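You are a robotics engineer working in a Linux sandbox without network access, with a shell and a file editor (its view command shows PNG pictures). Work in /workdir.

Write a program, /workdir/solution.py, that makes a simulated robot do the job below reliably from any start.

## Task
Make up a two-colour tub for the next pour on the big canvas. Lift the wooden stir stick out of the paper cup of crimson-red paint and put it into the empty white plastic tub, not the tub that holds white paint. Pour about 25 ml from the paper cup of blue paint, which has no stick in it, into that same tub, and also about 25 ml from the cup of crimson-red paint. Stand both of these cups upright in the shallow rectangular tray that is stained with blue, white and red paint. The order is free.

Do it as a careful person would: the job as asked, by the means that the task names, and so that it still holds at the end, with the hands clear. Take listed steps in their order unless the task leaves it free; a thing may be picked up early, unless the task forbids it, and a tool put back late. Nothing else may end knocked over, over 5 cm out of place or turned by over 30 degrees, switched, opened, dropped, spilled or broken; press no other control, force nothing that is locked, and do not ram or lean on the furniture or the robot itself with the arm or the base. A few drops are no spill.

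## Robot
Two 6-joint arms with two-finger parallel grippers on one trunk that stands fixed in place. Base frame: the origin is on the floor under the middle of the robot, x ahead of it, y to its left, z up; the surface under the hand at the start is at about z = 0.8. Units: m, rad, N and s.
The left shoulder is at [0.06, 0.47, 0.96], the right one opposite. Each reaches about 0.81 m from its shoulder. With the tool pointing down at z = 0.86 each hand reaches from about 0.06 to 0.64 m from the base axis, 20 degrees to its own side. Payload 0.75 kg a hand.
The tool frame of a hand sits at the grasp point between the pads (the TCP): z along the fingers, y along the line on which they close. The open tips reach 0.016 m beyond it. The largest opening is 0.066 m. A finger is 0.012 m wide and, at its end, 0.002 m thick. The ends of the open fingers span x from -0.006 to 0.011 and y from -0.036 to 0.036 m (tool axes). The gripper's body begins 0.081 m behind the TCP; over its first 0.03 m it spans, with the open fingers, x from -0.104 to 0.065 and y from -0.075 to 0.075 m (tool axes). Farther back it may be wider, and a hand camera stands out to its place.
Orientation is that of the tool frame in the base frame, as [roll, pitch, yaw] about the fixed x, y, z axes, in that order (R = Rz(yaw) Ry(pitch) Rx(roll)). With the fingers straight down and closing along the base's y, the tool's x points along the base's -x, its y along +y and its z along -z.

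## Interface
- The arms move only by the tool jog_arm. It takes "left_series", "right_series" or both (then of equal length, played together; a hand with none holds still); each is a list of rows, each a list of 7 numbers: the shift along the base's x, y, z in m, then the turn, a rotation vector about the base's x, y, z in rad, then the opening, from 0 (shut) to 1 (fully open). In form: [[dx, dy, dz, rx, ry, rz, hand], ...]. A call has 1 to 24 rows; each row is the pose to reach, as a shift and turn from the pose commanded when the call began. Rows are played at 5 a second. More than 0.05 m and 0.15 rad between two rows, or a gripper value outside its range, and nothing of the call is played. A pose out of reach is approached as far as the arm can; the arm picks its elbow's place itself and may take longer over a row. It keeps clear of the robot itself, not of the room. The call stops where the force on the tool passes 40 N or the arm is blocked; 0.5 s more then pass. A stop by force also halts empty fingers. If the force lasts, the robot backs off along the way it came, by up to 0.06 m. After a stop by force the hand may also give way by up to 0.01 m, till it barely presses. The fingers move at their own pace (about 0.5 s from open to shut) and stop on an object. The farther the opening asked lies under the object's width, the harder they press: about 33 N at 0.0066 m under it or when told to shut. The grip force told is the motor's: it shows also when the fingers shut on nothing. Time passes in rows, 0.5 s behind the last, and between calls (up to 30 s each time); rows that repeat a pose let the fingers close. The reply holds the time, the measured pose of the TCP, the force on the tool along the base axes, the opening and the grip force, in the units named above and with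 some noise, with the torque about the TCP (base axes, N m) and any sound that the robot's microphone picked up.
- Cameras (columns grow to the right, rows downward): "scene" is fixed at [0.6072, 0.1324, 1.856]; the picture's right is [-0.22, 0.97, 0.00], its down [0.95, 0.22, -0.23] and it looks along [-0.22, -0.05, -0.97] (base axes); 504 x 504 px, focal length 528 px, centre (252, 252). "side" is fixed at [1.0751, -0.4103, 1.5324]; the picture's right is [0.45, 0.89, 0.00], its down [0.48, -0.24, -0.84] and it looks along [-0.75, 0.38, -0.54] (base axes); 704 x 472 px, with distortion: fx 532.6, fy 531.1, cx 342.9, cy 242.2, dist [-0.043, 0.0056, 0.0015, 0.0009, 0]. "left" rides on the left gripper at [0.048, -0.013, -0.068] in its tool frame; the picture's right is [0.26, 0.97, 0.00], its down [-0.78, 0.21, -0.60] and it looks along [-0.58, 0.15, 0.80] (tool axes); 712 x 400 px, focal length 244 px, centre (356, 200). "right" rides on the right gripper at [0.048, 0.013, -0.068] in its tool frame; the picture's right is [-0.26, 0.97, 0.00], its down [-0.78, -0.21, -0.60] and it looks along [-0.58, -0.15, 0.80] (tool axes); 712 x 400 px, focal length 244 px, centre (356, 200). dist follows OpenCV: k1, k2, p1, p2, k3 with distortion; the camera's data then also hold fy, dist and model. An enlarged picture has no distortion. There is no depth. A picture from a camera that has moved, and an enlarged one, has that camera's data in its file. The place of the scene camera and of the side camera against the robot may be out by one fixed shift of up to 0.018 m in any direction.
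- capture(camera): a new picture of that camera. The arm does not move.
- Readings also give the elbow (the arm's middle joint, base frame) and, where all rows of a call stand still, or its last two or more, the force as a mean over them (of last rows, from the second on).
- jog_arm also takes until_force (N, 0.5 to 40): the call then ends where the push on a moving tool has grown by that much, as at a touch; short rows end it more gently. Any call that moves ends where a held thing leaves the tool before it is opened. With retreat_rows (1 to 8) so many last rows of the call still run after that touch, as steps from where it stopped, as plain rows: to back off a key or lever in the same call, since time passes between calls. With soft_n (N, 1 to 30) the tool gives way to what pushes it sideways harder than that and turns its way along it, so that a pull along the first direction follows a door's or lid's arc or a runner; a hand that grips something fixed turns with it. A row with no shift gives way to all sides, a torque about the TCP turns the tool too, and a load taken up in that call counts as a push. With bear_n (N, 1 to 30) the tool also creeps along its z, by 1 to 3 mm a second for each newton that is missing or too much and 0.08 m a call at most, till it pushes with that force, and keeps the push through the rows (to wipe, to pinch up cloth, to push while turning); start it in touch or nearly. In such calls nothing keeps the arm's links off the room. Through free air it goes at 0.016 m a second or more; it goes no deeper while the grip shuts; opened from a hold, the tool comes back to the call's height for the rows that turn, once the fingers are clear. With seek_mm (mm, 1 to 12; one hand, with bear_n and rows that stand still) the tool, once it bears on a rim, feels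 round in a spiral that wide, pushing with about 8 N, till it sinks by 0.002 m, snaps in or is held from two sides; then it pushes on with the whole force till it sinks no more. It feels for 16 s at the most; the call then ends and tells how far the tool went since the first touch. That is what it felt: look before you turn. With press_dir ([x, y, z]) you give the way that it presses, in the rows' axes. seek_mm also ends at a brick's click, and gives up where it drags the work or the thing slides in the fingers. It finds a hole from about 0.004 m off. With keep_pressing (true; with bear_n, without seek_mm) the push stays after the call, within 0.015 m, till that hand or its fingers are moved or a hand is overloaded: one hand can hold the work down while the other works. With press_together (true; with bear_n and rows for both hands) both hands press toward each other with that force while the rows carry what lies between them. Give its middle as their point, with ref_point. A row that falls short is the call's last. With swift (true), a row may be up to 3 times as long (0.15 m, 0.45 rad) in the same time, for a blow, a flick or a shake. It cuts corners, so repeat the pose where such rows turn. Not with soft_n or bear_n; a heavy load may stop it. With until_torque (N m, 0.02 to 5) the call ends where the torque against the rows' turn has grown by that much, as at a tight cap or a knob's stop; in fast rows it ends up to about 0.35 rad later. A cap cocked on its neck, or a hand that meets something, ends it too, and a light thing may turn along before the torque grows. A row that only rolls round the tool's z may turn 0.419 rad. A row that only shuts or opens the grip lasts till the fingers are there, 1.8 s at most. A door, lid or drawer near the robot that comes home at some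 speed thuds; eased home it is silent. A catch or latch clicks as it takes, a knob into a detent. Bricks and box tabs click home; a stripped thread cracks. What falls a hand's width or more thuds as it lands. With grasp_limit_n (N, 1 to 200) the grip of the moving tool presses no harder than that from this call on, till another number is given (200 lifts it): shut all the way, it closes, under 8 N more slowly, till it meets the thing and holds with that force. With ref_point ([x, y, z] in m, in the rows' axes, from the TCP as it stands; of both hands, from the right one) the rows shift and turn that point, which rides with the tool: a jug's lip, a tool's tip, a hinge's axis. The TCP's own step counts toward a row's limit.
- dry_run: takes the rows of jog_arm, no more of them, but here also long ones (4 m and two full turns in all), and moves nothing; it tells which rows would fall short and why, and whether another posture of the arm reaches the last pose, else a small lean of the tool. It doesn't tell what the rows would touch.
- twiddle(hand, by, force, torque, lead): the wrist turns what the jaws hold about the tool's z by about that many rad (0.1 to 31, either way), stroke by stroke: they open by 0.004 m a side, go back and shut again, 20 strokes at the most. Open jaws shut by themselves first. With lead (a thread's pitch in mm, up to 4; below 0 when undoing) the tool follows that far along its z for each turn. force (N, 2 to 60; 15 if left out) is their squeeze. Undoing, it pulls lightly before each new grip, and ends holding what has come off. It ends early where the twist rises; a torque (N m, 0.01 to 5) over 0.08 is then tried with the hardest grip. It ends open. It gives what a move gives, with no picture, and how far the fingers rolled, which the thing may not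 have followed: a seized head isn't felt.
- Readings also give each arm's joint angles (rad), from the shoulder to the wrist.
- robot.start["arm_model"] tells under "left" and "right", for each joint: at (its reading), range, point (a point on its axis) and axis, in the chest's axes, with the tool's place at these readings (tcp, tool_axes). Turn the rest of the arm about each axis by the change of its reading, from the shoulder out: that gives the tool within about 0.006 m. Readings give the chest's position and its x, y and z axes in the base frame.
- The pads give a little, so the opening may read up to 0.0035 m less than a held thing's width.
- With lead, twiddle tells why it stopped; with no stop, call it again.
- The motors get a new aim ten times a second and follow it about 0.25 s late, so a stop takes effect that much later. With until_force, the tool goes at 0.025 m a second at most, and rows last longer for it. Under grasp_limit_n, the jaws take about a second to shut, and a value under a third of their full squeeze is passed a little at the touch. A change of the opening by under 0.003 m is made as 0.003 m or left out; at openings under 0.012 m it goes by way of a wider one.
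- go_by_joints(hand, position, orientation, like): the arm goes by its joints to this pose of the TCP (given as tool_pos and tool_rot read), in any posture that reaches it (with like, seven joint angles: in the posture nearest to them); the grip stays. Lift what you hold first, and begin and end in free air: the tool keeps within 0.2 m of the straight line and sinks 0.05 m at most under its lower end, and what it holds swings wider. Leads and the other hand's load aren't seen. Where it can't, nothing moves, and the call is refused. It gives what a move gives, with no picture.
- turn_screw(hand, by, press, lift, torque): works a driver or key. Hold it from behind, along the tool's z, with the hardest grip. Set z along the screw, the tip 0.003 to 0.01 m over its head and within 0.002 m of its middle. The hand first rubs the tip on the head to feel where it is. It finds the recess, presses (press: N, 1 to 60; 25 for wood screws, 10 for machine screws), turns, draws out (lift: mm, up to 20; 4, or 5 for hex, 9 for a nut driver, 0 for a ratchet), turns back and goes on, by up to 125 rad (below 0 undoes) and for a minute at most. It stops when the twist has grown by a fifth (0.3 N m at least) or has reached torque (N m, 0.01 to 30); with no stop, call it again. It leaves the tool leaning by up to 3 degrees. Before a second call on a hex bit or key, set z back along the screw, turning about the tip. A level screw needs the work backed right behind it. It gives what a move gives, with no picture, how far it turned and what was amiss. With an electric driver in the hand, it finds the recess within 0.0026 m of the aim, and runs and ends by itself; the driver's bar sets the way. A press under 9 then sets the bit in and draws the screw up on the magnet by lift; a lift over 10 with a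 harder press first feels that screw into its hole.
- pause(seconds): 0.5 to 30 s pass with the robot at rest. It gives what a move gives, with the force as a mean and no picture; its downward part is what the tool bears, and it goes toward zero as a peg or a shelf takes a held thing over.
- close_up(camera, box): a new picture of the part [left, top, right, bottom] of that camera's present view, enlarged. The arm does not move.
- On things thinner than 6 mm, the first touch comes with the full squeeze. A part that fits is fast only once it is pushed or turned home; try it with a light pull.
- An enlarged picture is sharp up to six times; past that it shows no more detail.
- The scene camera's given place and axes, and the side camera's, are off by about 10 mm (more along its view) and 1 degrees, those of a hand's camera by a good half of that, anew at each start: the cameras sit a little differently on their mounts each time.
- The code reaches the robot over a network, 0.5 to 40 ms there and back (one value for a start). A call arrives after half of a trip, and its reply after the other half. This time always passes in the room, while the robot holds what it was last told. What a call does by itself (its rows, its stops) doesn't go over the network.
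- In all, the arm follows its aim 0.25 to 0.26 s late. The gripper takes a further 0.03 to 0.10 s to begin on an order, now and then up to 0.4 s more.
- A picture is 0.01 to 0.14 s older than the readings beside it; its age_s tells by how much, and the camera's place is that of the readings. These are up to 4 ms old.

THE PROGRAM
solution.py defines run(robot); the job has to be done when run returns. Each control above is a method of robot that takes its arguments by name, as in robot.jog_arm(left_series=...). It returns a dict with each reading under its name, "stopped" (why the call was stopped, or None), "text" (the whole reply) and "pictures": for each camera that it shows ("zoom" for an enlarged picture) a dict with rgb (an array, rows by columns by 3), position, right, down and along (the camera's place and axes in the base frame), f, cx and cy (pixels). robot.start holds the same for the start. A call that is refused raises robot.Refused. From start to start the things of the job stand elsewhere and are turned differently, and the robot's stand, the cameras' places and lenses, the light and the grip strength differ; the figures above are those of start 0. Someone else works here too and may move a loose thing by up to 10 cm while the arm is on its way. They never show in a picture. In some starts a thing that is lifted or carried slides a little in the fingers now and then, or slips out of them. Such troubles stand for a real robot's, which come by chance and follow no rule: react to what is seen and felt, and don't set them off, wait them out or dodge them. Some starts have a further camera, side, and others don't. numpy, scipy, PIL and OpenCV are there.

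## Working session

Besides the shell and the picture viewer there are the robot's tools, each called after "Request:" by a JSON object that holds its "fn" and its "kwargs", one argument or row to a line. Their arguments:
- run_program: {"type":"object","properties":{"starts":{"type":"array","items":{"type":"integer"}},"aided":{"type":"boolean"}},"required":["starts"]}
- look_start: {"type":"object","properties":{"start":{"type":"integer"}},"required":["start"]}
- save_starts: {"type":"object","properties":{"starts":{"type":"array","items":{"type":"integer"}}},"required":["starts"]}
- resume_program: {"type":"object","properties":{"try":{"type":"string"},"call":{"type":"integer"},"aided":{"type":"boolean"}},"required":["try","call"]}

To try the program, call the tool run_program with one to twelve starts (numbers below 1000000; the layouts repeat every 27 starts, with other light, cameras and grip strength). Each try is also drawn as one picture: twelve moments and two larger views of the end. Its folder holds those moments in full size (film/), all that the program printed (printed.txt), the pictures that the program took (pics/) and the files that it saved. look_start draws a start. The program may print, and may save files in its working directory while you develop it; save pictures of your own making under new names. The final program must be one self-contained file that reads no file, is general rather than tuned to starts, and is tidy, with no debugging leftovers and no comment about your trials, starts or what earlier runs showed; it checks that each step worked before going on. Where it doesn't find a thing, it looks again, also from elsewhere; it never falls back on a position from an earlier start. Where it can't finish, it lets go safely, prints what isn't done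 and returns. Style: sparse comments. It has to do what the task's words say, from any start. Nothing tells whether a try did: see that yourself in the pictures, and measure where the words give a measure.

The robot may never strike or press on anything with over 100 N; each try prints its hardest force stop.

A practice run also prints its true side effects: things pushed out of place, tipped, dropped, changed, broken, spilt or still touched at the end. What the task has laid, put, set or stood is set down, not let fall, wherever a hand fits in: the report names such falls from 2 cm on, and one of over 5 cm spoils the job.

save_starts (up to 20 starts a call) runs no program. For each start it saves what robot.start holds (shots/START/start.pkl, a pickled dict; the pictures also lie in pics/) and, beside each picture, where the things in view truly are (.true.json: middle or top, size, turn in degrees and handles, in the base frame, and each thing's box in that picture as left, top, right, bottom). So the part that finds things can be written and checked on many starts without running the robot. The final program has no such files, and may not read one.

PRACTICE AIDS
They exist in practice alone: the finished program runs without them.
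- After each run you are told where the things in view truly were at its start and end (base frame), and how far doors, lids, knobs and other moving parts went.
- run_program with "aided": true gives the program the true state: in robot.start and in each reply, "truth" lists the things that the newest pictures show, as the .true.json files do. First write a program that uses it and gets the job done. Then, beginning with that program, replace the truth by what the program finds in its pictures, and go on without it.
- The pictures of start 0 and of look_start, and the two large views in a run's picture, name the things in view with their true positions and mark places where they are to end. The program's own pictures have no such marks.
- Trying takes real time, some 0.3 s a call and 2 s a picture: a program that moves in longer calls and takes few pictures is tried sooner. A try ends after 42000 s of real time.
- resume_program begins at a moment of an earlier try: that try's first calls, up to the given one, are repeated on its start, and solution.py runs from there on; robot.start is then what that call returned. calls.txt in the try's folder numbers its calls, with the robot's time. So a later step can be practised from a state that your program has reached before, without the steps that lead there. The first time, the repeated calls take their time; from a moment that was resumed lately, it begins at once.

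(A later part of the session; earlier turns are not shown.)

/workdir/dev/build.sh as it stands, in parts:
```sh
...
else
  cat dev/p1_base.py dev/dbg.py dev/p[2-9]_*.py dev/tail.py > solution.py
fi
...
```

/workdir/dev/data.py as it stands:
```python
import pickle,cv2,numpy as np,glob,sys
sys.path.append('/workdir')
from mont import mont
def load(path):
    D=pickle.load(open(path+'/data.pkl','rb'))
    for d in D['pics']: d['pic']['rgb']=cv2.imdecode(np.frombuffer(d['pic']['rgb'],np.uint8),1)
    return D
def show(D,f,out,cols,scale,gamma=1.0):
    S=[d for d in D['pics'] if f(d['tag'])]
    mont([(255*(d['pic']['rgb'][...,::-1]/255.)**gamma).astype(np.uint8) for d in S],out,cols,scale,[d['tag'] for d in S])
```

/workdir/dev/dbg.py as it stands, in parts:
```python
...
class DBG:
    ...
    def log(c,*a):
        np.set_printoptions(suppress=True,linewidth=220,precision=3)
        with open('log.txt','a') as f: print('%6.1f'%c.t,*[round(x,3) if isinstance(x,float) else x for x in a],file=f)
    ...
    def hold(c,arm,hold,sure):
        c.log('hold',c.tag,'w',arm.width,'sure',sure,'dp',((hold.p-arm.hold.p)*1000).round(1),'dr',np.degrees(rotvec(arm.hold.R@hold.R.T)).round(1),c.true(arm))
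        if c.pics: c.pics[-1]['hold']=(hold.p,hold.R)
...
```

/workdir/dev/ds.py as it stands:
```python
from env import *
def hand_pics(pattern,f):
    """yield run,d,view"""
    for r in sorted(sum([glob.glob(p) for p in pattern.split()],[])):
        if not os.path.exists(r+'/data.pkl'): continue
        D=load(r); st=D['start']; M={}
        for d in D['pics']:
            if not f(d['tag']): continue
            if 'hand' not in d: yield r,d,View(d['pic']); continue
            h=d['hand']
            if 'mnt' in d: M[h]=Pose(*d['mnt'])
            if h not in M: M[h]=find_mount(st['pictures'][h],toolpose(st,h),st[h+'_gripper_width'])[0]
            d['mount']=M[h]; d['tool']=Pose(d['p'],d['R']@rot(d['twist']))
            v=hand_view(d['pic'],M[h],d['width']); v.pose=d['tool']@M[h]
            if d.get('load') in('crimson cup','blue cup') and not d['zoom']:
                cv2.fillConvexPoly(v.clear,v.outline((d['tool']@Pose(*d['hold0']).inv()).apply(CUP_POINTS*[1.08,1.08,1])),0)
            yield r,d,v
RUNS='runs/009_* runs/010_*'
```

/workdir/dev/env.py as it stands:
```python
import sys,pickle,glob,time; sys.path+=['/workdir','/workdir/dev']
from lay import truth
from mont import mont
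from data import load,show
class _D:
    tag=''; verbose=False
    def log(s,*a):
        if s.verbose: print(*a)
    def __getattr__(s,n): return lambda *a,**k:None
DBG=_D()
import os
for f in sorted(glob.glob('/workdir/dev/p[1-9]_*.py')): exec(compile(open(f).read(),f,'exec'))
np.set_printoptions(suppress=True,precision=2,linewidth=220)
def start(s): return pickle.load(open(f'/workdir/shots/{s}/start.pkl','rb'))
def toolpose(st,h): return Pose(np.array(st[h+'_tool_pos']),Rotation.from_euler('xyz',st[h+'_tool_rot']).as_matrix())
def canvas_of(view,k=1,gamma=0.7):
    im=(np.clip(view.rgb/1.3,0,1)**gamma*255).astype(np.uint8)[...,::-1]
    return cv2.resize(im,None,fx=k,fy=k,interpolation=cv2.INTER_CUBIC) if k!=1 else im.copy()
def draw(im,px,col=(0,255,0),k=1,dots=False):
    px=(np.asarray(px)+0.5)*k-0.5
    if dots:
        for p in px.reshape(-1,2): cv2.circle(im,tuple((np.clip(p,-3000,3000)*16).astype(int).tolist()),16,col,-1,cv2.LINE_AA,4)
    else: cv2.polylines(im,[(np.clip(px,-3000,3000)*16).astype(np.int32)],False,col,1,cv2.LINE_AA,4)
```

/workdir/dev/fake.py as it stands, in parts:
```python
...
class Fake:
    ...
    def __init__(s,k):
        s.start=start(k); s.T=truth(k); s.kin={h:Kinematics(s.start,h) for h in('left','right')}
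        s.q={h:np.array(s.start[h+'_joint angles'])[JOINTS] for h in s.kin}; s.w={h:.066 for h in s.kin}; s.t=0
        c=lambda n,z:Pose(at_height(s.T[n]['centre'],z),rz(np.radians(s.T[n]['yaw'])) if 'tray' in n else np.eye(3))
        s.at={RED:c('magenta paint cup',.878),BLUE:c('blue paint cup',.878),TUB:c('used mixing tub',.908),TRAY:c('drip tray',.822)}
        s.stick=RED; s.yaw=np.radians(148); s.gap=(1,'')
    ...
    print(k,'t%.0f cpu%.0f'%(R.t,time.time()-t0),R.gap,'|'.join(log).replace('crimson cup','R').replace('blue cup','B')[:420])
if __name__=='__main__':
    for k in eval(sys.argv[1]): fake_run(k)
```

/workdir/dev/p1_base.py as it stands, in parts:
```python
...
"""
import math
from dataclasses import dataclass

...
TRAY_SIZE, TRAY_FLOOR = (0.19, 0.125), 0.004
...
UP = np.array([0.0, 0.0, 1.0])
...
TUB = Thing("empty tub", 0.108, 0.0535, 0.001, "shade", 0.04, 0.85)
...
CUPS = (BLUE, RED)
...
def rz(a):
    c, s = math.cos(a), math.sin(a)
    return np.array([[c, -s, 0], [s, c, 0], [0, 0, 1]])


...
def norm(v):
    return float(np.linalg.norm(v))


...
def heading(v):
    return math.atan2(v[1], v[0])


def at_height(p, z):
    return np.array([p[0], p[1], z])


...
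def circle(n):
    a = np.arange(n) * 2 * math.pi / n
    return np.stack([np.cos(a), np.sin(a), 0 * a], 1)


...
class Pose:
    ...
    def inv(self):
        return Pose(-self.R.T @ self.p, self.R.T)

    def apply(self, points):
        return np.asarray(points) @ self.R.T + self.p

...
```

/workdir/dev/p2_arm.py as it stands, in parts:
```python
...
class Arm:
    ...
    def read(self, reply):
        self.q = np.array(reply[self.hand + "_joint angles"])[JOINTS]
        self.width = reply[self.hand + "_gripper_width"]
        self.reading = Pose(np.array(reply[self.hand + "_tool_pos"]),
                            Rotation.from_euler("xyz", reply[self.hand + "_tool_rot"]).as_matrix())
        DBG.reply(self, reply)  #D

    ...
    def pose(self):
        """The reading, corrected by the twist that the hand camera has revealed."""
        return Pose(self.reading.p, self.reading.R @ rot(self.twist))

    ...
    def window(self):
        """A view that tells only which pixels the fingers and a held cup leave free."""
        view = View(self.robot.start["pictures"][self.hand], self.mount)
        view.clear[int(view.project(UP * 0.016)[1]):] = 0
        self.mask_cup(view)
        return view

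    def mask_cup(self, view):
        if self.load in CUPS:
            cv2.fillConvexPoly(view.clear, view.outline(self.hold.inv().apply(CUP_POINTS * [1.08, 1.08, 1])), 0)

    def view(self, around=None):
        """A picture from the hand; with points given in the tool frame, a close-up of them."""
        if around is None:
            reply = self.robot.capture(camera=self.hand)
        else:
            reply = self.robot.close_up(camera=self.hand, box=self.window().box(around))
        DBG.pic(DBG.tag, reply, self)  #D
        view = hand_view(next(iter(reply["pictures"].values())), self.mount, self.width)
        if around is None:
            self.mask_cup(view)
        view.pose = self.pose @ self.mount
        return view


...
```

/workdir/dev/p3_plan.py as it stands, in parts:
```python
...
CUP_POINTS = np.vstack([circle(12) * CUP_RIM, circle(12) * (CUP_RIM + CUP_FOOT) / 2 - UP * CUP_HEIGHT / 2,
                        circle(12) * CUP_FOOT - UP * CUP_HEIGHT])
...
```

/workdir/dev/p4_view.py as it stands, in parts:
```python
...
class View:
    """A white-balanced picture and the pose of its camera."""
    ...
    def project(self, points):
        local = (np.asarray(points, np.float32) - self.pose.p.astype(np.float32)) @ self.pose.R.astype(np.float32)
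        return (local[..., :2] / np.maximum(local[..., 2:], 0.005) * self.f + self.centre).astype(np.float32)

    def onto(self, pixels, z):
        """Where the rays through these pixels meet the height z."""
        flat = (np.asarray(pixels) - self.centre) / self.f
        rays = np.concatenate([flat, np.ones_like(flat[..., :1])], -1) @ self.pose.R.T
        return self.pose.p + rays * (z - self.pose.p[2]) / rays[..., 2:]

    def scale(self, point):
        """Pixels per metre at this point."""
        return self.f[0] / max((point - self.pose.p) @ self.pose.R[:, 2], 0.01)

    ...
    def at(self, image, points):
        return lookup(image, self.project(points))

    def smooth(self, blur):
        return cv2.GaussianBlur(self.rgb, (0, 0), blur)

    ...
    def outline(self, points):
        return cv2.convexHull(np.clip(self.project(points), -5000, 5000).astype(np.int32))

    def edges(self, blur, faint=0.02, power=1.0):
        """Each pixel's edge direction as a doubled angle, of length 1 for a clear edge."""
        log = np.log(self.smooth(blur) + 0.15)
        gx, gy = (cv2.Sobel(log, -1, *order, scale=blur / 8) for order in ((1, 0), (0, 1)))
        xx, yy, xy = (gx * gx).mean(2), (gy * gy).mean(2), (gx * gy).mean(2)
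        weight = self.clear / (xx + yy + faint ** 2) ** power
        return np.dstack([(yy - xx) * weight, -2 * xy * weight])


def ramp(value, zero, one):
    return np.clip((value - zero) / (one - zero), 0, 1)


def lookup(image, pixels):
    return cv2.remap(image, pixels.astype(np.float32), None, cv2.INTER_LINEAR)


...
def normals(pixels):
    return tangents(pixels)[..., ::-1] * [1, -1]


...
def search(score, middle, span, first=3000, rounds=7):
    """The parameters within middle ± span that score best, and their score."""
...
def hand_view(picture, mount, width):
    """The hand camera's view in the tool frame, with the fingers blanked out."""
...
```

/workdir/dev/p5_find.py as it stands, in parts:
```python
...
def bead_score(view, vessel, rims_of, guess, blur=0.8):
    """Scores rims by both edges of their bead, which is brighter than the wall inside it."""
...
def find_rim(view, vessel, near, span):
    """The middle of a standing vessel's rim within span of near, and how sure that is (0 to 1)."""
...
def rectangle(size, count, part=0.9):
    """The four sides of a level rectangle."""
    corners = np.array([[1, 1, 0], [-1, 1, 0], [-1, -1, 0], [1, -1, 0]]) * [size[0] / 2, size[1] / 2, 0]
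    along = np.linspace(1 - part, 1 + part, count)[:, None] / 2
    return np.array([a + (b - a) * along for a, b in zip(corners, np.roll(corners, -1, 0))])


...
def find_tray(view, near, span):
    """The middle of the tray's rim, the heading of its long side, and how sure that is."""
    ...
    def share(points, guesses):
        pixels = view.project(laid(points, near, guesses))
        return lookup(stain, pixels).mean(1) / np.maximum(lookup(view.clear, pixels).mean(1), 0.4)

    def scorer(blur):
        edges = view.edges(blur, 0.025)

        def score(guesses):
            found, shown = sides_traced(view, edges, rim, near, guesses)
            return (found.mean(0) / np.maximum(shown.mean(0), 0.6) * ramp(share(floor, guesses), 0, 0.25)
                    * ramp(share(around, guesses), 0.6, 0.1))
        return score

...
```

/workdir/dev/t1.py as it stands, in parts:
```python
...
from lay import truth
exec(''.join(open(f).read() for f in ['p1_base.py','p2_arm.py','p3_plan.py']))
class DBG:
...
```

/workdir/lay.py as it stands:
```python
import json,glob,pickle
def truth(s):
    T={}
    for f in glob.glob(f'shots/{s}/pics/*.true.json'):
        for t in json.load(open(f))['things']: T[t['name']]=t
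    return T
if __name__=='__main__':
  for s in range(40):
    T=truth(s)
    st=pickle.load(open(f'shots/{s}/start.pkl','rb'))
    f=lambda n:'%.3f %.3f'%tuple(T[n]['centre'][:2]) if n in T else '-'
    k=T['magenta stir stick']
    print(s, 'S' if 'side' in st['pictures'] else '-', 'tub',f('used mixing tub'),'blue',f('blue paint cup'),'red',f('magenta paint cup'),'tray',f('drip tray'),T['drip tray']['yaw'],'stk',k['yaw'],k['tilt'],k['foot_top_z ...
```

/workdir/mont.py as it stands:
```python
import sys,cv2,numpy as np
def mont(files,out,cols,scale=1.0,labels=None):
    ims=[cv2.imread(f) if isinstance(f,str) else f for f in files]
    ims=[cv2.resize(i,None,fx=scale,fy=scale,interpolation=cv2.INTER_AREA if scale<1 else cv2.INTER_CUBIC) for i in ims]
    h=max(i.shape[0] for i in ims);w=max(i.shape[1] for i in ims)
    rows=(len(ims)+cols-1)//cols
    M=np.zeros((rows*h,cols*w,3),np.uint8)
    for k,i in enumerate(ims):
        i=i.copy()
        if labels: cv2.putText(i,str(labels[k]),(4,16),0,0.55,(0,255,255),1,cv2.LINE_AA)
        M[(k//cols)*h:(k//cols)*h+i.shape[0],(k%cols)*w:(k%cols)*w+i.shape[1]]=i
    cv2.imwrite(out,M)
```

View /workdir/m1.png

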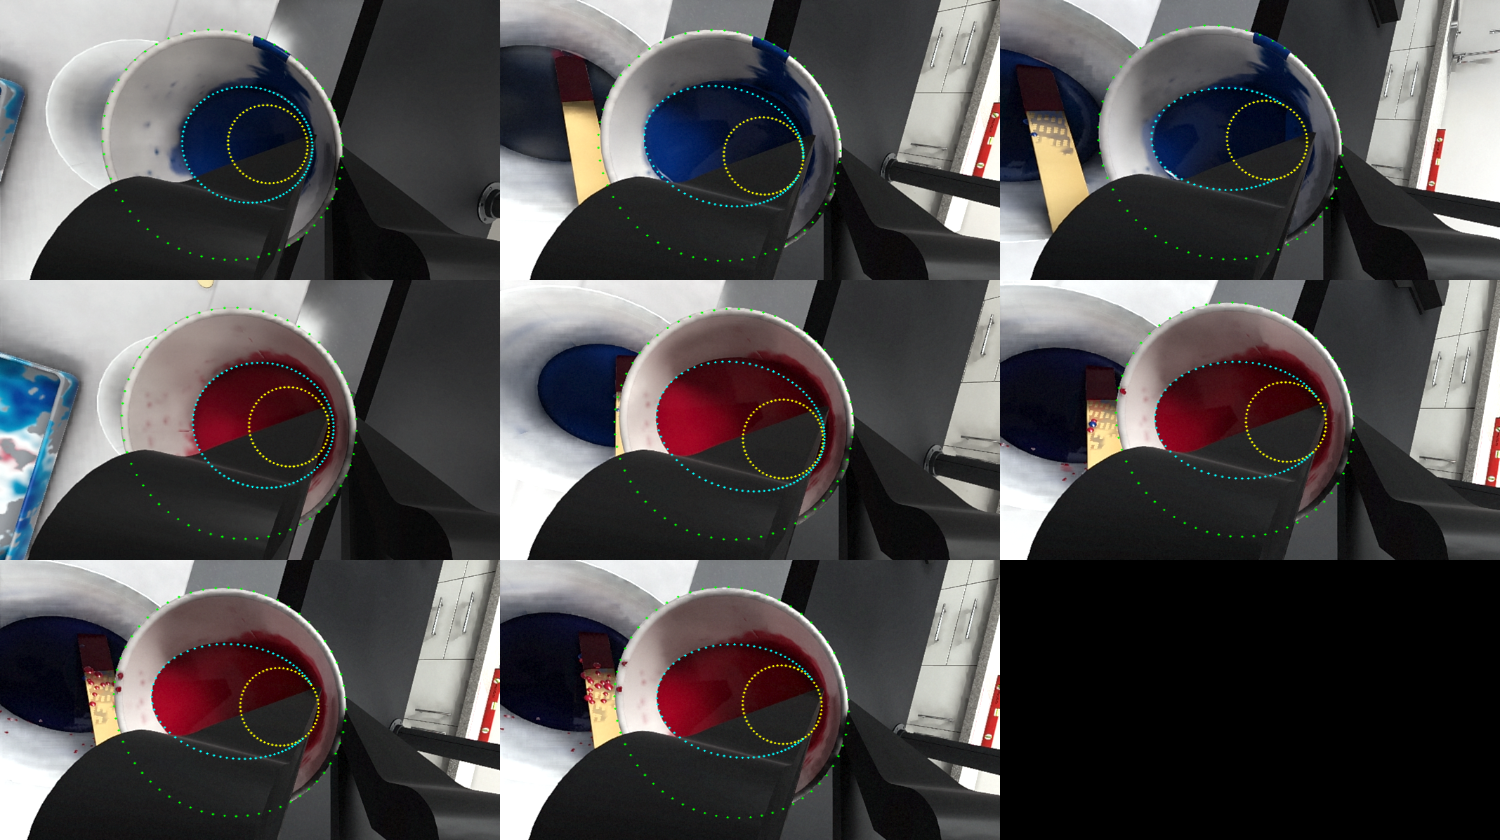

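```bash
cd /workdir && cat > dev/t_level.py <<'EOF'
from ds import *
# independent check of the doses: level in the tub from scene close-ups
def level(v,truth):
    c=at_height(truth['used mixing tub']['centre'],.908)
    rim,sure=find_rim(v,TUB,c,0.035)
    p=v.onto(v.project(rim),.908)
    fine=circle(160)[::-1]*(TUB.radius-TUB.bead/2)
    sc=bead_score(v,TUB,lambda g:(p+g*[1,1,0])[:,None]+fine*(1+g[:,2:,None]),np.zeros(3))
    g,_=search(sc,np.zeros(3),[.001,.001,.05],3000,10); p=p+g*[1,1,0]; k=1+g[2]
    far=heading(p-v.pose.p); turns=far+np.linspace(-1.3,1.3,90); ring=np.stack([np.cos(turns),np.sin(turns),0*turns],1)
    L=np.log(v.smooth(1.0)[...,1]+.05); zs=np.arange(-.11,-.08,.0001); S=[]
    for z in zs:
        px=v.project(p+k*(ring*(0.0525+z*0.101)+UP*z))[None]; n=normals(px)
        S.append(np.sort(np.abs(lookup(L,px+n)-lookup(L,px-n))[0])[20:].mean())
    z=zs[np.argmax(S)]
    return z,k,v.project(p+k*(ring*(0.0525+z*0.101)+UP*z)),v.project(p+fine*k)
if __name__=='__main__':
  ims=[]; last=None
  for r,d,v in hand_pics(sys.argv[1],lambda t:t.startswith('check empty')):
    z,k,px,rim=level(v,d['truth'])
    if r!=last: z0=z; print(); print(r,open(r+'/printed.txt').read().replace('\n','|')[:150]); last=r
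    vol=lambda z:math.pi*((0.0525+z*.101)**3-(0.0525+z0*.101)**3)/3/.101*1e6
    print('  t%.0f z%.1f %.1fml'%(d['t'],z*1000,vol(z)),end='')
    im=canvas_of(v); draw(im,px[::4],dots=True); draw(im,rim[::4],dots=True); ims.append(cv2.resize(im,(300,300)))
  print(); mont(ims,'m1.png',5,1)
EOF
python dev/t_level.py 'runs/011_start0 runs/012_start26 runs/012_start3'
```

```text
runs/011_start0 blue cup: 25.9 ml poured|crimson cup: 25.2 ml poured|the left arm cannot follow this path|the left arm cannot follow this path|the left arm cannot fol
  t81 z-100.3 0.0ml  t201 z-96.6 21.1ml  t326 z-92.9 42.5ml  t370 z-92.9 42.5ml  t431 z-92.9 42.5ml  t495 z-93.1 41.3ml  t571 z-92.9 42.5ml  t633 z-93.2 40.7ml  t696 z-93.1 41.3ml  t733 z-92.9 42.5ml  t795 z-92.9 42.5ml
runs/012_start26 blue cup: 26.1 ml poured|crimson cup: 22.9 ml poured|there is no room to set the crimson cup down|there is no room to set the crimson cup down|Done.|
  t97 z-99.7 0.0ml  t140 z-99.6 0.6ml  t265 z-95.9 21.7ml  t389 z-92.3 42.6ml  t441 z-92.2 43.2ml  t486 z-92.2 43.2ml
runs/012_start3 blue cup: 26.5 ml poured|crimson cup: 19.3 ml poured|crimson cup: 18.1 ml poured|crimson cup: 20.0 ml poured|Not done: pouring from the crimson cup|
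  t122 z-105.5 0.0ml  t248 z-101.1 24.5ml  t460 z-97.3 46.0ml
```

View /workdir/m1.png

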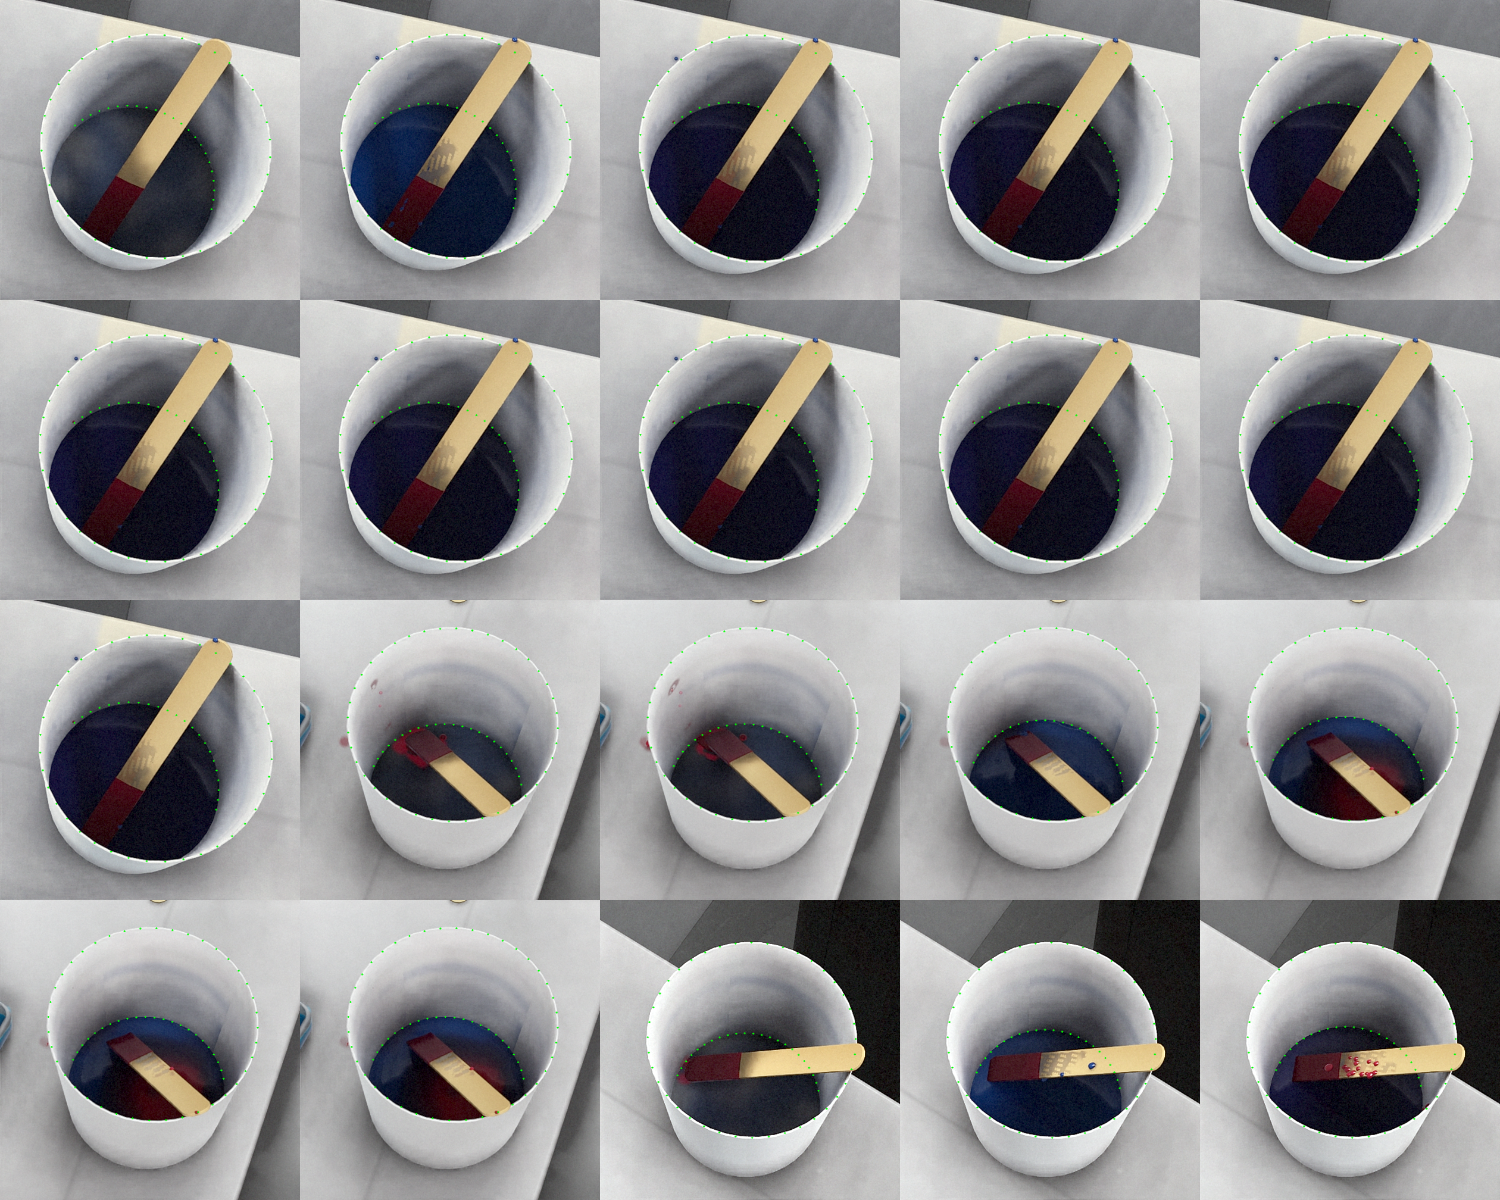

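```bash
cd /workdir && cat > dev/a.py <<'EOF'
from ds import *
ims=[]
for r,d,v in hand_pics('runs/011_start0 runs/011_start5 runs/012_start26 runs/012_start3',lambda t:t.startswith('check empty')):
    if d['t']>470: continue
    c=at_height(d['truth']['used mixing tub']['centre'],.908)
    rim,sure=find_rim(v,TUB,c,0.035)
    p=v.onto(v.project(rim),.908)
    fine=circle(160)[::-1]*(TUB.radius-TUB.bead/2)
    sc=bead_score(v,TUB,lambda g:(p+g*[1,1,0])[:,None]+fine*(1+g[:,2:,None]),np.zeros(3))
    g,_=search(sc,np.zeros(3),[.001,.001,.05],3000,10); p=p+g*[1,1,0]; k=1+g[2]
    far=heading(p-v.pose.p); turns=far+np.linspace(-1.75,1.75,120); ring=np.stack([np.cos(turns),np.sin(turns),0*turns],1)
    side=rz(far)[:,1]
    L=np.log(v.smooth(1.0)[...,1]+.05)
    def pts(g): return p+k*(ring*g[:,:1,None]+UP*g[:,1:2,None]+side*g[:,2:,None])
    def score(g):
        px=v.project(pts(g)); n=normals(px)
        return np.sqrt(np.abs(lookup(L,px+n)-lookup(L,px-n))).mean(1)
    g,s=search(score,[.043,-.1,0],[.004,.015,.003],20000,15)
    # outer foot
    t2=far+math.pi+np.linspace(-1,1,80); ring2=np.stack([np.cos(t2),np.sin(t2),0*t2],1)
    rs=np.arange(.038,.05,.0001); S=[]
    for rr in rs:
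        px=v.project(p+k*(ring2*rr-UP*.108))[None]; n=normals(px); S.append(np.abs(lookup(L,px+n)-lookup(L,px-n)).mean())
    print(r,d['t'],'k%.3f'%k,g*1000,'foot %.1f'%(rs[np.argmax(S)]*1000),'angle %.1f'%np.degrees(math.atan2(norm((p-v.pose.p)[:2]),v.pose.p[2]-p[2])))
print(truth(0)['used mixing tub'],truth(0)['blue paint cup'])
EOF
python dev/a.py
```

```text
runs/011_start0 81.0 k1.018 [ 41.66 -99.6   -0.83] foot 41.4 angle 14.2
runs/011_start0 201.1 k1.018 [ 42.   -95.32  -0.81] foot 41.5 angle 14.2
runs/011_start0 326.2 k1.018 [ 42.33 -91.43  -0.78] foot 41.4 angle 14.2
runs/011_start0 369.7 k1.018 [ 42.33 -91.4   -0.77] foot 41.4 angle 14.2
runs/011_start0 430.9 k1.018 [ 42.3  -91.25  -0.76] foot 41.5 angle 14.2
runs/011_start5 91.8 k1.026 [  41.76 -103.77   -0.05] foot 42.1 angle 22.7
runs/011_start5 91.8 k1.026 [  41.82 -104.03   -0.09] foot 42.1 angle 22.7
runs/011_start5 91.8 k1.026 [  41.89 -104.23   -0.09] foot 42.1 angle 22.7
runs/011_start5 91.8 k1.026 [  41.91 -104.24   -0.1 ] foot 42.1 angle 22.7
runs/011_start5 91.8 k1.026 [  41.79 -103.89   -0.07] foot 42.2 angle 22.7
runs/011_start5 91.8 k1.026 [  41.89 -104.27   -0.1 ] foot 42.1 angle 22.7
runs/011_start5 91.8 k1.026 [  41.89 -104.24   -0.07] foot 42.1 angle 22.7
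runs/011_start5 91.8 k1.026 [  41.76 -103.7    -0.06] foot 42.1 angle 22.7
runs/012_start26 96.8 k1.037 [ 41.24 -96.28  -0.18] foot 39.7 angle 23.6
runs/012_start26 140.1 k1.037 [ 41.43 -96.87  -0.15] foot 39.7 angle 23.6
runs/012_start26 264.7 k1.034 [ 41.86 -93.31  -0.18] foot 40.2 angle 23.6
runs/012_start26 388.6 k1.034 [ 42.19 -89.56  -0.09] foot 40.2 angle 23.6
runs/012_start26 441.1 k1.034 [ 42.35 -90.02  -0.1 ] foot 40.2 angle 23.6
runs/012_start3 121.9 k1.013 [  42.05 -106.5     0.17] foot 42.8 angle 20.3
runs/012_start3 248.3 k1.013 [  42.48 -101.83    0.18] foot 42.8 angle 20.3
runs/012_start3 460.2 k1.013 [ 42.84 -97.9    0.15] foot 42.8 angle 20.3
{'name': 'used mixing tub', 'centre': [0.38, 0.211, 0.854], 'size': [0.11, 0.107, 0.108], 'yaw': -11.0, 'tilt': 0, 'foot_top_z': [0.8, 0.908], 'box': [294, 95, 375, 181]} {'name': 'blue paint cup', 'centre': [0.462, -0.049, 0.839], 'size': [0.07, 0.069, 0.078], 'yaw': -48.0, 'tilt': 0, 'foot_top_z': [0.8, 0.878], 'box': [116, 98, 194, 141]}
```

```bash
cd /workdir && cat > dev/a.py <<'EOF'
from ds import *
ims=[]
for r,d,v in hand_pics('runs/012_start26 runs/012_start3',lambda t:t.startswith('spot tray')):
    if 'hand' not in d: continue
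    T=d['truth']['drip tray']; c=at_height(T['centre'],.822)
    m,yaw,s=find_tray(v,c+[-.008,.004,0],.03)
    im=canvas_of(v); im[v.clear<.5]//=2
    for side in rectangle(TRAY_SIZE,2,1):
        draw(im,v.project(Pose(c,rz(np.radians(T['yaw']))).apply(side))); draw(im,v.project(Pose(m,rz(yaw)).apply(side)),(0,0,255))
    print(d['t'],(m-c)*1000,np.degrees(yaw),T['yaw'],s); ims.append(im)
mont(ims,'m1.png',2,1)
EOF
python dev/a.py
```

```text
244.4 [-10.55  -4.43  -0.64] 81.23869125244333 82.0 0.8509925007820129
366.0 [-10.68  23.53  -4.26] 79.84717231504146 82.0 0.6699166297912598
421.0 [-12.11  23.97  -4.08] 79.42500391076275 82.0 0.7060200572013855
467.7 [-10.41  -2.7   -5.41] 79.36974805050339 82.0 0.7265846729278564
227.6 [-2.42 -3.09  1.33] 89.69899993160854 90.0 0.8668215870857239
440.7 [-12.11   2.88   9.39] -87.32541587270627 90.0 0.6944311857223511
```

View /workdir/m1.png

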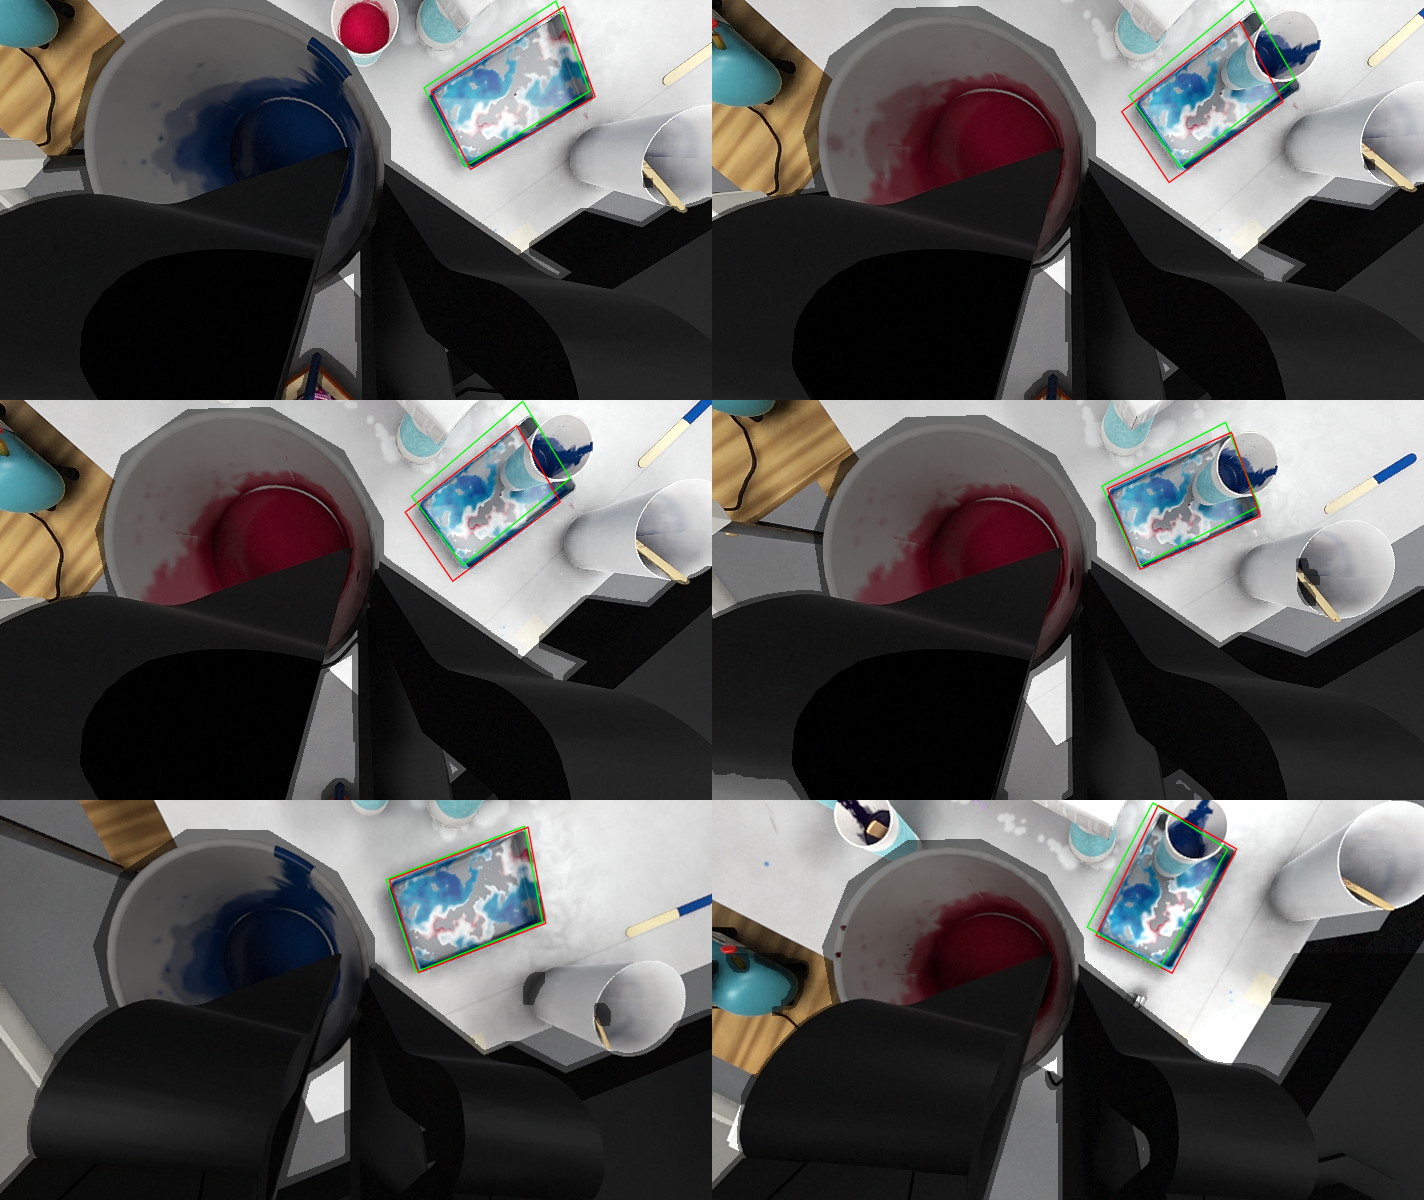

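```bash
cd /workdir && cat > dev/t_tray2.py <<'EOF'
from ds import *
import env
C='/tmp/tray_set.pkl'
if not os.path.exists(C) or len(sys.argv)>2:
    S=[]
    for r,d,v in hand_pics('runs/011_* runs/012_* runs/01[3-9]_*',lambda t:not t.startswith('check')):
        if d['zoom'] or 'side' in d['tag'] or 'drip tray' not in d['truth']: continue
        T=d['truth']['drip tray']; c=at_height(T['centre'],.822); P=Pose(c,rz(np.radians(T['yaw'])))
        hand='hand' in d
        if hand and not d['tag'].startswith('spot tray') and (d['tag'] or v.at(v.clear,P.apply(rectangle(TRAY_SIZE,8).reshape(-1,3))[None]).mean()<.95): continue
        key=(r,hand,tuple(np.round(d['truth']['blue paint cup']['centre'],2)),tuple(np.round(d['truth']['magenta paint cup']['centre'],1)),tuple(np.round(v.pose.p,1)))
        if key in [s[0] for s in S]: continue
        cups=[at_height(d['truth'][n]['centre'],.88) for n,l in(('blue paint cup','blue cup'),('magenta paint cup','crimson cup')) if d.get('load')!=l]
        S.append((key,d['t'],d['tag'],v.__dict__|{'pose':(v.pose.p,v.pose.R)},c,T['yaw'],cups))
    pickle.dump(S,open(C,'wb'))
ims=[]
for key,t,tag,vd,c,Y,cups in pickle.load(open(C,'rb')):
    v=View.__new__(View); v.__dict__=vd|{'pose':Pose(*vd['pose'])}
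    m,yaw,s=find_tray(v,c,.035 if 'spot' in tag else .09)
    m=v.onto(v.project(m),.822)
    print(key[0][5:],t,tag,((m-c)[:2]*1000).round(),round((np.degrees(yaw)-Y+90)%180-90),round(s,2))
    im=canvas_of(v)
    for side in rectangle(TRAY_SIZE,2,1): draw(im,v.project(Pose(m,rz(yaw)).apply(side)),(0,0,255))
    u=v.project(m).astype(int); h=int(.14*v.scale(m)); im=np.pad(im,((300,300),(300,300),(0,0)))[u[1]+300-h:u[1]+300+h,u[0]+300-h:u[0]+300+h]
    ims.append(cv2.resize(im,(200,200),interpolation=cv2.INTER_CUBIC))
mont(ims,'m1.png',8,1)
EOF
python dev/t_tray2.py > /tmp/a.txt
python - <<'EOF'
import re
s=open('/workdir/dev/p5_find.py').read()
s=s.replace("edges = view.edges(blur, 0.025)\n\n        def score(guesses):\n            found, shown","edges = view.edges(blur, 0.06)\n\n        def score(guesses):\n            found, shown")
open('/workdir/dev/p5_find.py','w').write(s)
EOF
python dev/t_tray2.py | awk '{for(i=1;i<=NF;i++) if($i ~ /^\[/){p=i}; s=""; for(i=p;i<=NF;i++) s=s" "$i; print s}' | paste /tmp/a.txt -
```

```text
011_start0 9.3  scene [-0.  2.] 0 0.78	 [-0. 3.] 0 0.66
011_start0 183.7 spot tray [-1.  4.] 2 0.78	 [-4. 1.] 0 0.72
011_start0 201.1 stand scene [0. 2.] 0 0.83	 [0. 1.] 0 0.73
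011_start0 303.3 spot tray [-29.   5.] 74 0.0	 [-29. 5.] 74 0.0
011_start0 307.2 spot tray scene [0. 2.] 0 0.83	 [-0. 2.] 0 0.71
011_start5 9.6  scene [ -6. -11.] 0 0.83	 [ -6. -12.] 1 0.73
012_start0 9.4  scene [-0.  3.] 0 0.78	 [-0. 3.] 0 0.66
012_start0 54.4  [-1. 23.] -6 0.85	 [-1. 24.] -6 0.76
012_start26 12.2  scene [  2. -15.] -1 0.75	 [ 2. -14.] -1 0.62
012_start26 30.6  [ 1. 36.] -3 0.8	 [ 1. 36.] -3 0.65
012_start26 140.1 stand scene [  7. -13.] -1 0.64	 [ 7. -13.] 0 0.52
012_start26 244.4 spot tray [-10.  -4.] -1 0.85	 [-11. -3.] -1 0.78
012_start26 366.0 spot tray [-10.  26.] -2 0.67	 [-13. 1.] -2 0.65
012_start26 467.7 spot tray [-10.   0.] -3 0.73	 [-11. 0.] -3 0.66
012_start26 486.0 stand scene [  1. -14.] -1 0.71	 [ 2. -14.] -1 0.58
012_start3 9.6  scene [28. 10.] 0 0.79	 [28. 9.] 0 0.68
012_start3 227.6 spot tray [-2. -4.] 0 0.87	 [-3. -4.] 0 0.79
012_start3 248.3 stand scene [28.  8.] 0 0.79	 [28. 8.] 0 0.68
012_start3 440.7 spot tray [-14.  -1.] 3 0.69	 [-14. -1.] 2 0.58
012_start3 460.2 stand scene [29.  8.] 1 0.79	 [28. 8.] 0 0.71
012_start5 9.7  scene [ -6. -12.] 0 0.82	 [ -6. -12.] 1 0.73
012_start5 42.0  [-0.  8.] -1 0.84	 [-1. 8.] -1 0.71
```

```bash
cd /workdir && cat > dev/a.py <<'EOF'
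from ds import *
rng=np.random.default_rng(1)
for key,t,tag,vd,c,Y,cups in pickle.load(open('/tmp/tray_set.pkl','rb')):
    if tag!='spot tray': continue
    v=View.__new__(View); v.__dict__=vd|{'pose':Pose(*vd['pose'])}
    m0=find_tray(v,c,.035)[0]; out=[]
    for k in range(14):
        off=rz(rng.uniform(0,6.3))[:,0]*rng.uniform(.03,.1)
        m,yaw,s=find_tray(v,c+off,.03)
        out.append('%d:%.2f'%(norm((m-m0)[:2])*1000,s))
    print(key[0][5:],*out)
EOF
python dev/a.py
```

```text
011_start0 66:0.29 52:0.31 18:0.58 47:0.54 0:0.72 74:0.34 86:0.18 17:0.55 12:0.53 5:0.71 47:0.54 62:0.29 55:0.27 3:0.64
011_start0 84:0.00 15:0.00 86:0.00 64:0.00 93:0.00 9:0.00 68:-0.00 11:0.00 89:-0.00 73:0.02 79:0.00 85:-0.00 113:0.00 50:0.00
012_start26 85:0.22 52:0.43 0:0.78 32:0.36 0:0.78 87:0.36 59:0.34 11:0.52 52:0.43 0:0.78 42:0.29 52:0.43 0:0.78 0:0.78
012_start26 0:0.65 0:0.65 25:0.52 5:0.52 0:0.65 24:0.52 50:0.26 48:0.31 25:0.40 51:0.20 32:0.29 0:0.65 40:0.29 24:0.53
012_start26 80:0.50 0:0.66 0:0.66 35:0.39 42:0.27 35:0.39 0:0.65 51:0.50 51:0.50 51:0.50 65:0.22 86:0.30 42:0.27 35:0.39
012_start3 56:0.41 6:0.70 60:0.28 71:0.48 0:0.78 43:0.46 71:0.48 56:0.41 12:0.57 71:0.48 59:0.33 50:0.38 50:0.38 59:0.33
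012_start3 71:0.41 44:0.42 44:0.42 6:0.43 69:0.23 41:0.20 44:0.42 75:0.41 44:0.34 44:0.34 97:0.26 63:0.22 46:0.30 102:0.25
```

```bash
cd /workdir && python - <<'EOF'
def sub(f,a,b,n=1):
    p='/workdir/dev/'+f; s=open(p).read(); assert s.count(a)>=1,(f,a); open(p,'w').write(s.replace(a,b) if n==0 else s.replace(a,b,n))
sub('p1_base.py','import math\n','import copy\nimport math\n')
sub('p4_view.py','''    def edges(self, blur, faint=0.02, power=1.0):''','''    def without(self, *bodies):
        """The view with whatever these sets of points cover blanked out."""
        view = copy.copy(self)
        view.clear = self.clear.copy()
        for points in bodies:
            if np.all((points - self.pose.p) @ self.pose.R[:, 2] > 0):
                cv2.fillConvexPoly(view.clear, self.outline(points), 0)
        return view

    def edges(self, blur, faint):''')
sub('p4_view.py','(xx + yy + faint ** 2) ** power','(xx + yy + faint ** 2)')
sub('p2_arm.py','''        view = View(self.robot.start["pictures"][self.hand], self.mount)
        view.clear[int(view.project(UP * 0.016)[1]):] = 0
        self.mask_cup(view)
        return view

    def mask_cup(self, view):
        if self.load in CUPS:
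            cv2.fillConvexPoly(view.clear, view.outline(self.hold.inv().apply(CUP_POINTS * [1.08, 1.08, 1])), 0)
''','''        picture = self.robot.start["pictures"][self.hand]
        view = hand_view({**picture, "rgb": np.full_like(picture["rgb"], 255)}, self.mount, self.width)
        view.clear[int(view.project(UP * 0.016)[1]):] = 0
        return self.beside_cup(view)

    def beside_cup(self, view):
        return view.without(self.hold.inv().apply(CUP_POINTS * [1.08, 1.08, 1])) if self.load in CUPS else view
''')
sub('p2_arm.py','''        if around is None:
            self.mask_cup(view)
''','''        if around is None:
            view = self.beside_cup(view)
''')
sub('p5_find.py','ramp(share(around, guesses), 0.6, 0.1))','ramp(share(around, guesses), 0.35, 0.05))')
EOF
cat > dev/a.py <<'EOF'
from ds import *
rng=np.random.default_rng(1)
for key,t,tag,vd,c,Y,cups in pickle.load(open('/tmp/tray_set.pkl','rb')):
    v=View.__new__(View); v.__dict__=vd|{'pose':Pose(*vd['pose'])}
    m0=find_tray(v,c,.06)[0]; m0=v.onto(v.project(m0),.822); out=[]
    v=v.without(*[p+(m0-c)+CUP_POINTS*[1.2,1.2,1] for p in cups])
    t0=time.time(); m,yaw,s=find_tray(v,c,.13); out.append('%d:%.2f %.1fs|'%(norm((v.onto(v.project(m),.822)-m0)[:2])*1000,s,time.time()-t0))
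    for k in range(8 if tag=='spot tray' else 0):
        off=rz(rng.uniform(0,6.3))[:,0]*rng.uniform(.05,.1)
        m,yaw,s=find_tray(v,c+off,.03)
        out.append('%d:%.2f'%(norm((m-m0)[:2])*1000,s))
    print(key[0][5:],tag,*out)
EOF
python dev/a.py
```

```text
011_start0  scene 0:0.67 0.3s|
011_start0 spot tray 3:0.71 0.4s| 67:0.29 76:0.15 19:0.35 45:0.52 0:0.63 77:0.33 85:0.14 76:0.15
011_start0 stand scene 0:0.73 0.3s|
011_start0 spot tray 135:0.02 0.4s| 65:0.00 36:0.00 98:-0.00 101:0.02 122:-0.00 26:0.00 67:0.00 43:0.02
011_start0 spot tray scene 0:0.71 0.3s|
011_start5  scene 0:0.73 0.3s|
012_start0  scene 0:0.66 0.3s|
012_start0  0:0.76 0.3s|
012_start26  scene 0:0.62 0.3s|
012_start26  0:0.65 0.4s|
012_start26 stand scene 0:0.68 0.4s|
012_start26 spot tray 0:0.78 0.4s| 41:0.28 40:0.28 64:0.30 0:0.77 36:0.17 0:0.78 53:0.40 42:0.25
012_start26 spot tray 0:0.81 0.4s| 62:0.34 41:0.44 87:0.35 6:0.74 70:0.13 70:0.13 5:0.74 32:0.49
012_start26 spot tray 1:0.82 0.4s| 37:0.33 47:0.56 57:0.33 50:0.36 66:0.31 1:0.82 42:0.47 47:0.38
012_start26 stand scene 0:0.67 0.4s|
012_start3  scene 1:0.68 0.4s|
012_start3 spot tray 0:0.79 0.6s| 43:0.37 48:0.42 0:0.79 48:0.42 59:0.33 43:0.37 0:0.79 76:0.45
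012_start3 stand scene 0:0.74 0.5s|
012_start3 spot tray 1:0.73 0.6s| 106:0.28 48:0.31 39:0.43 91:0.21 37:0.43 3:0.73 43:0.30 11:0.56
012_start3 stand scene 0:0.78 0.4s|
012_start5  scene 0:0.73 0.3s|
012_start5  0:0.71 0.4s|
```

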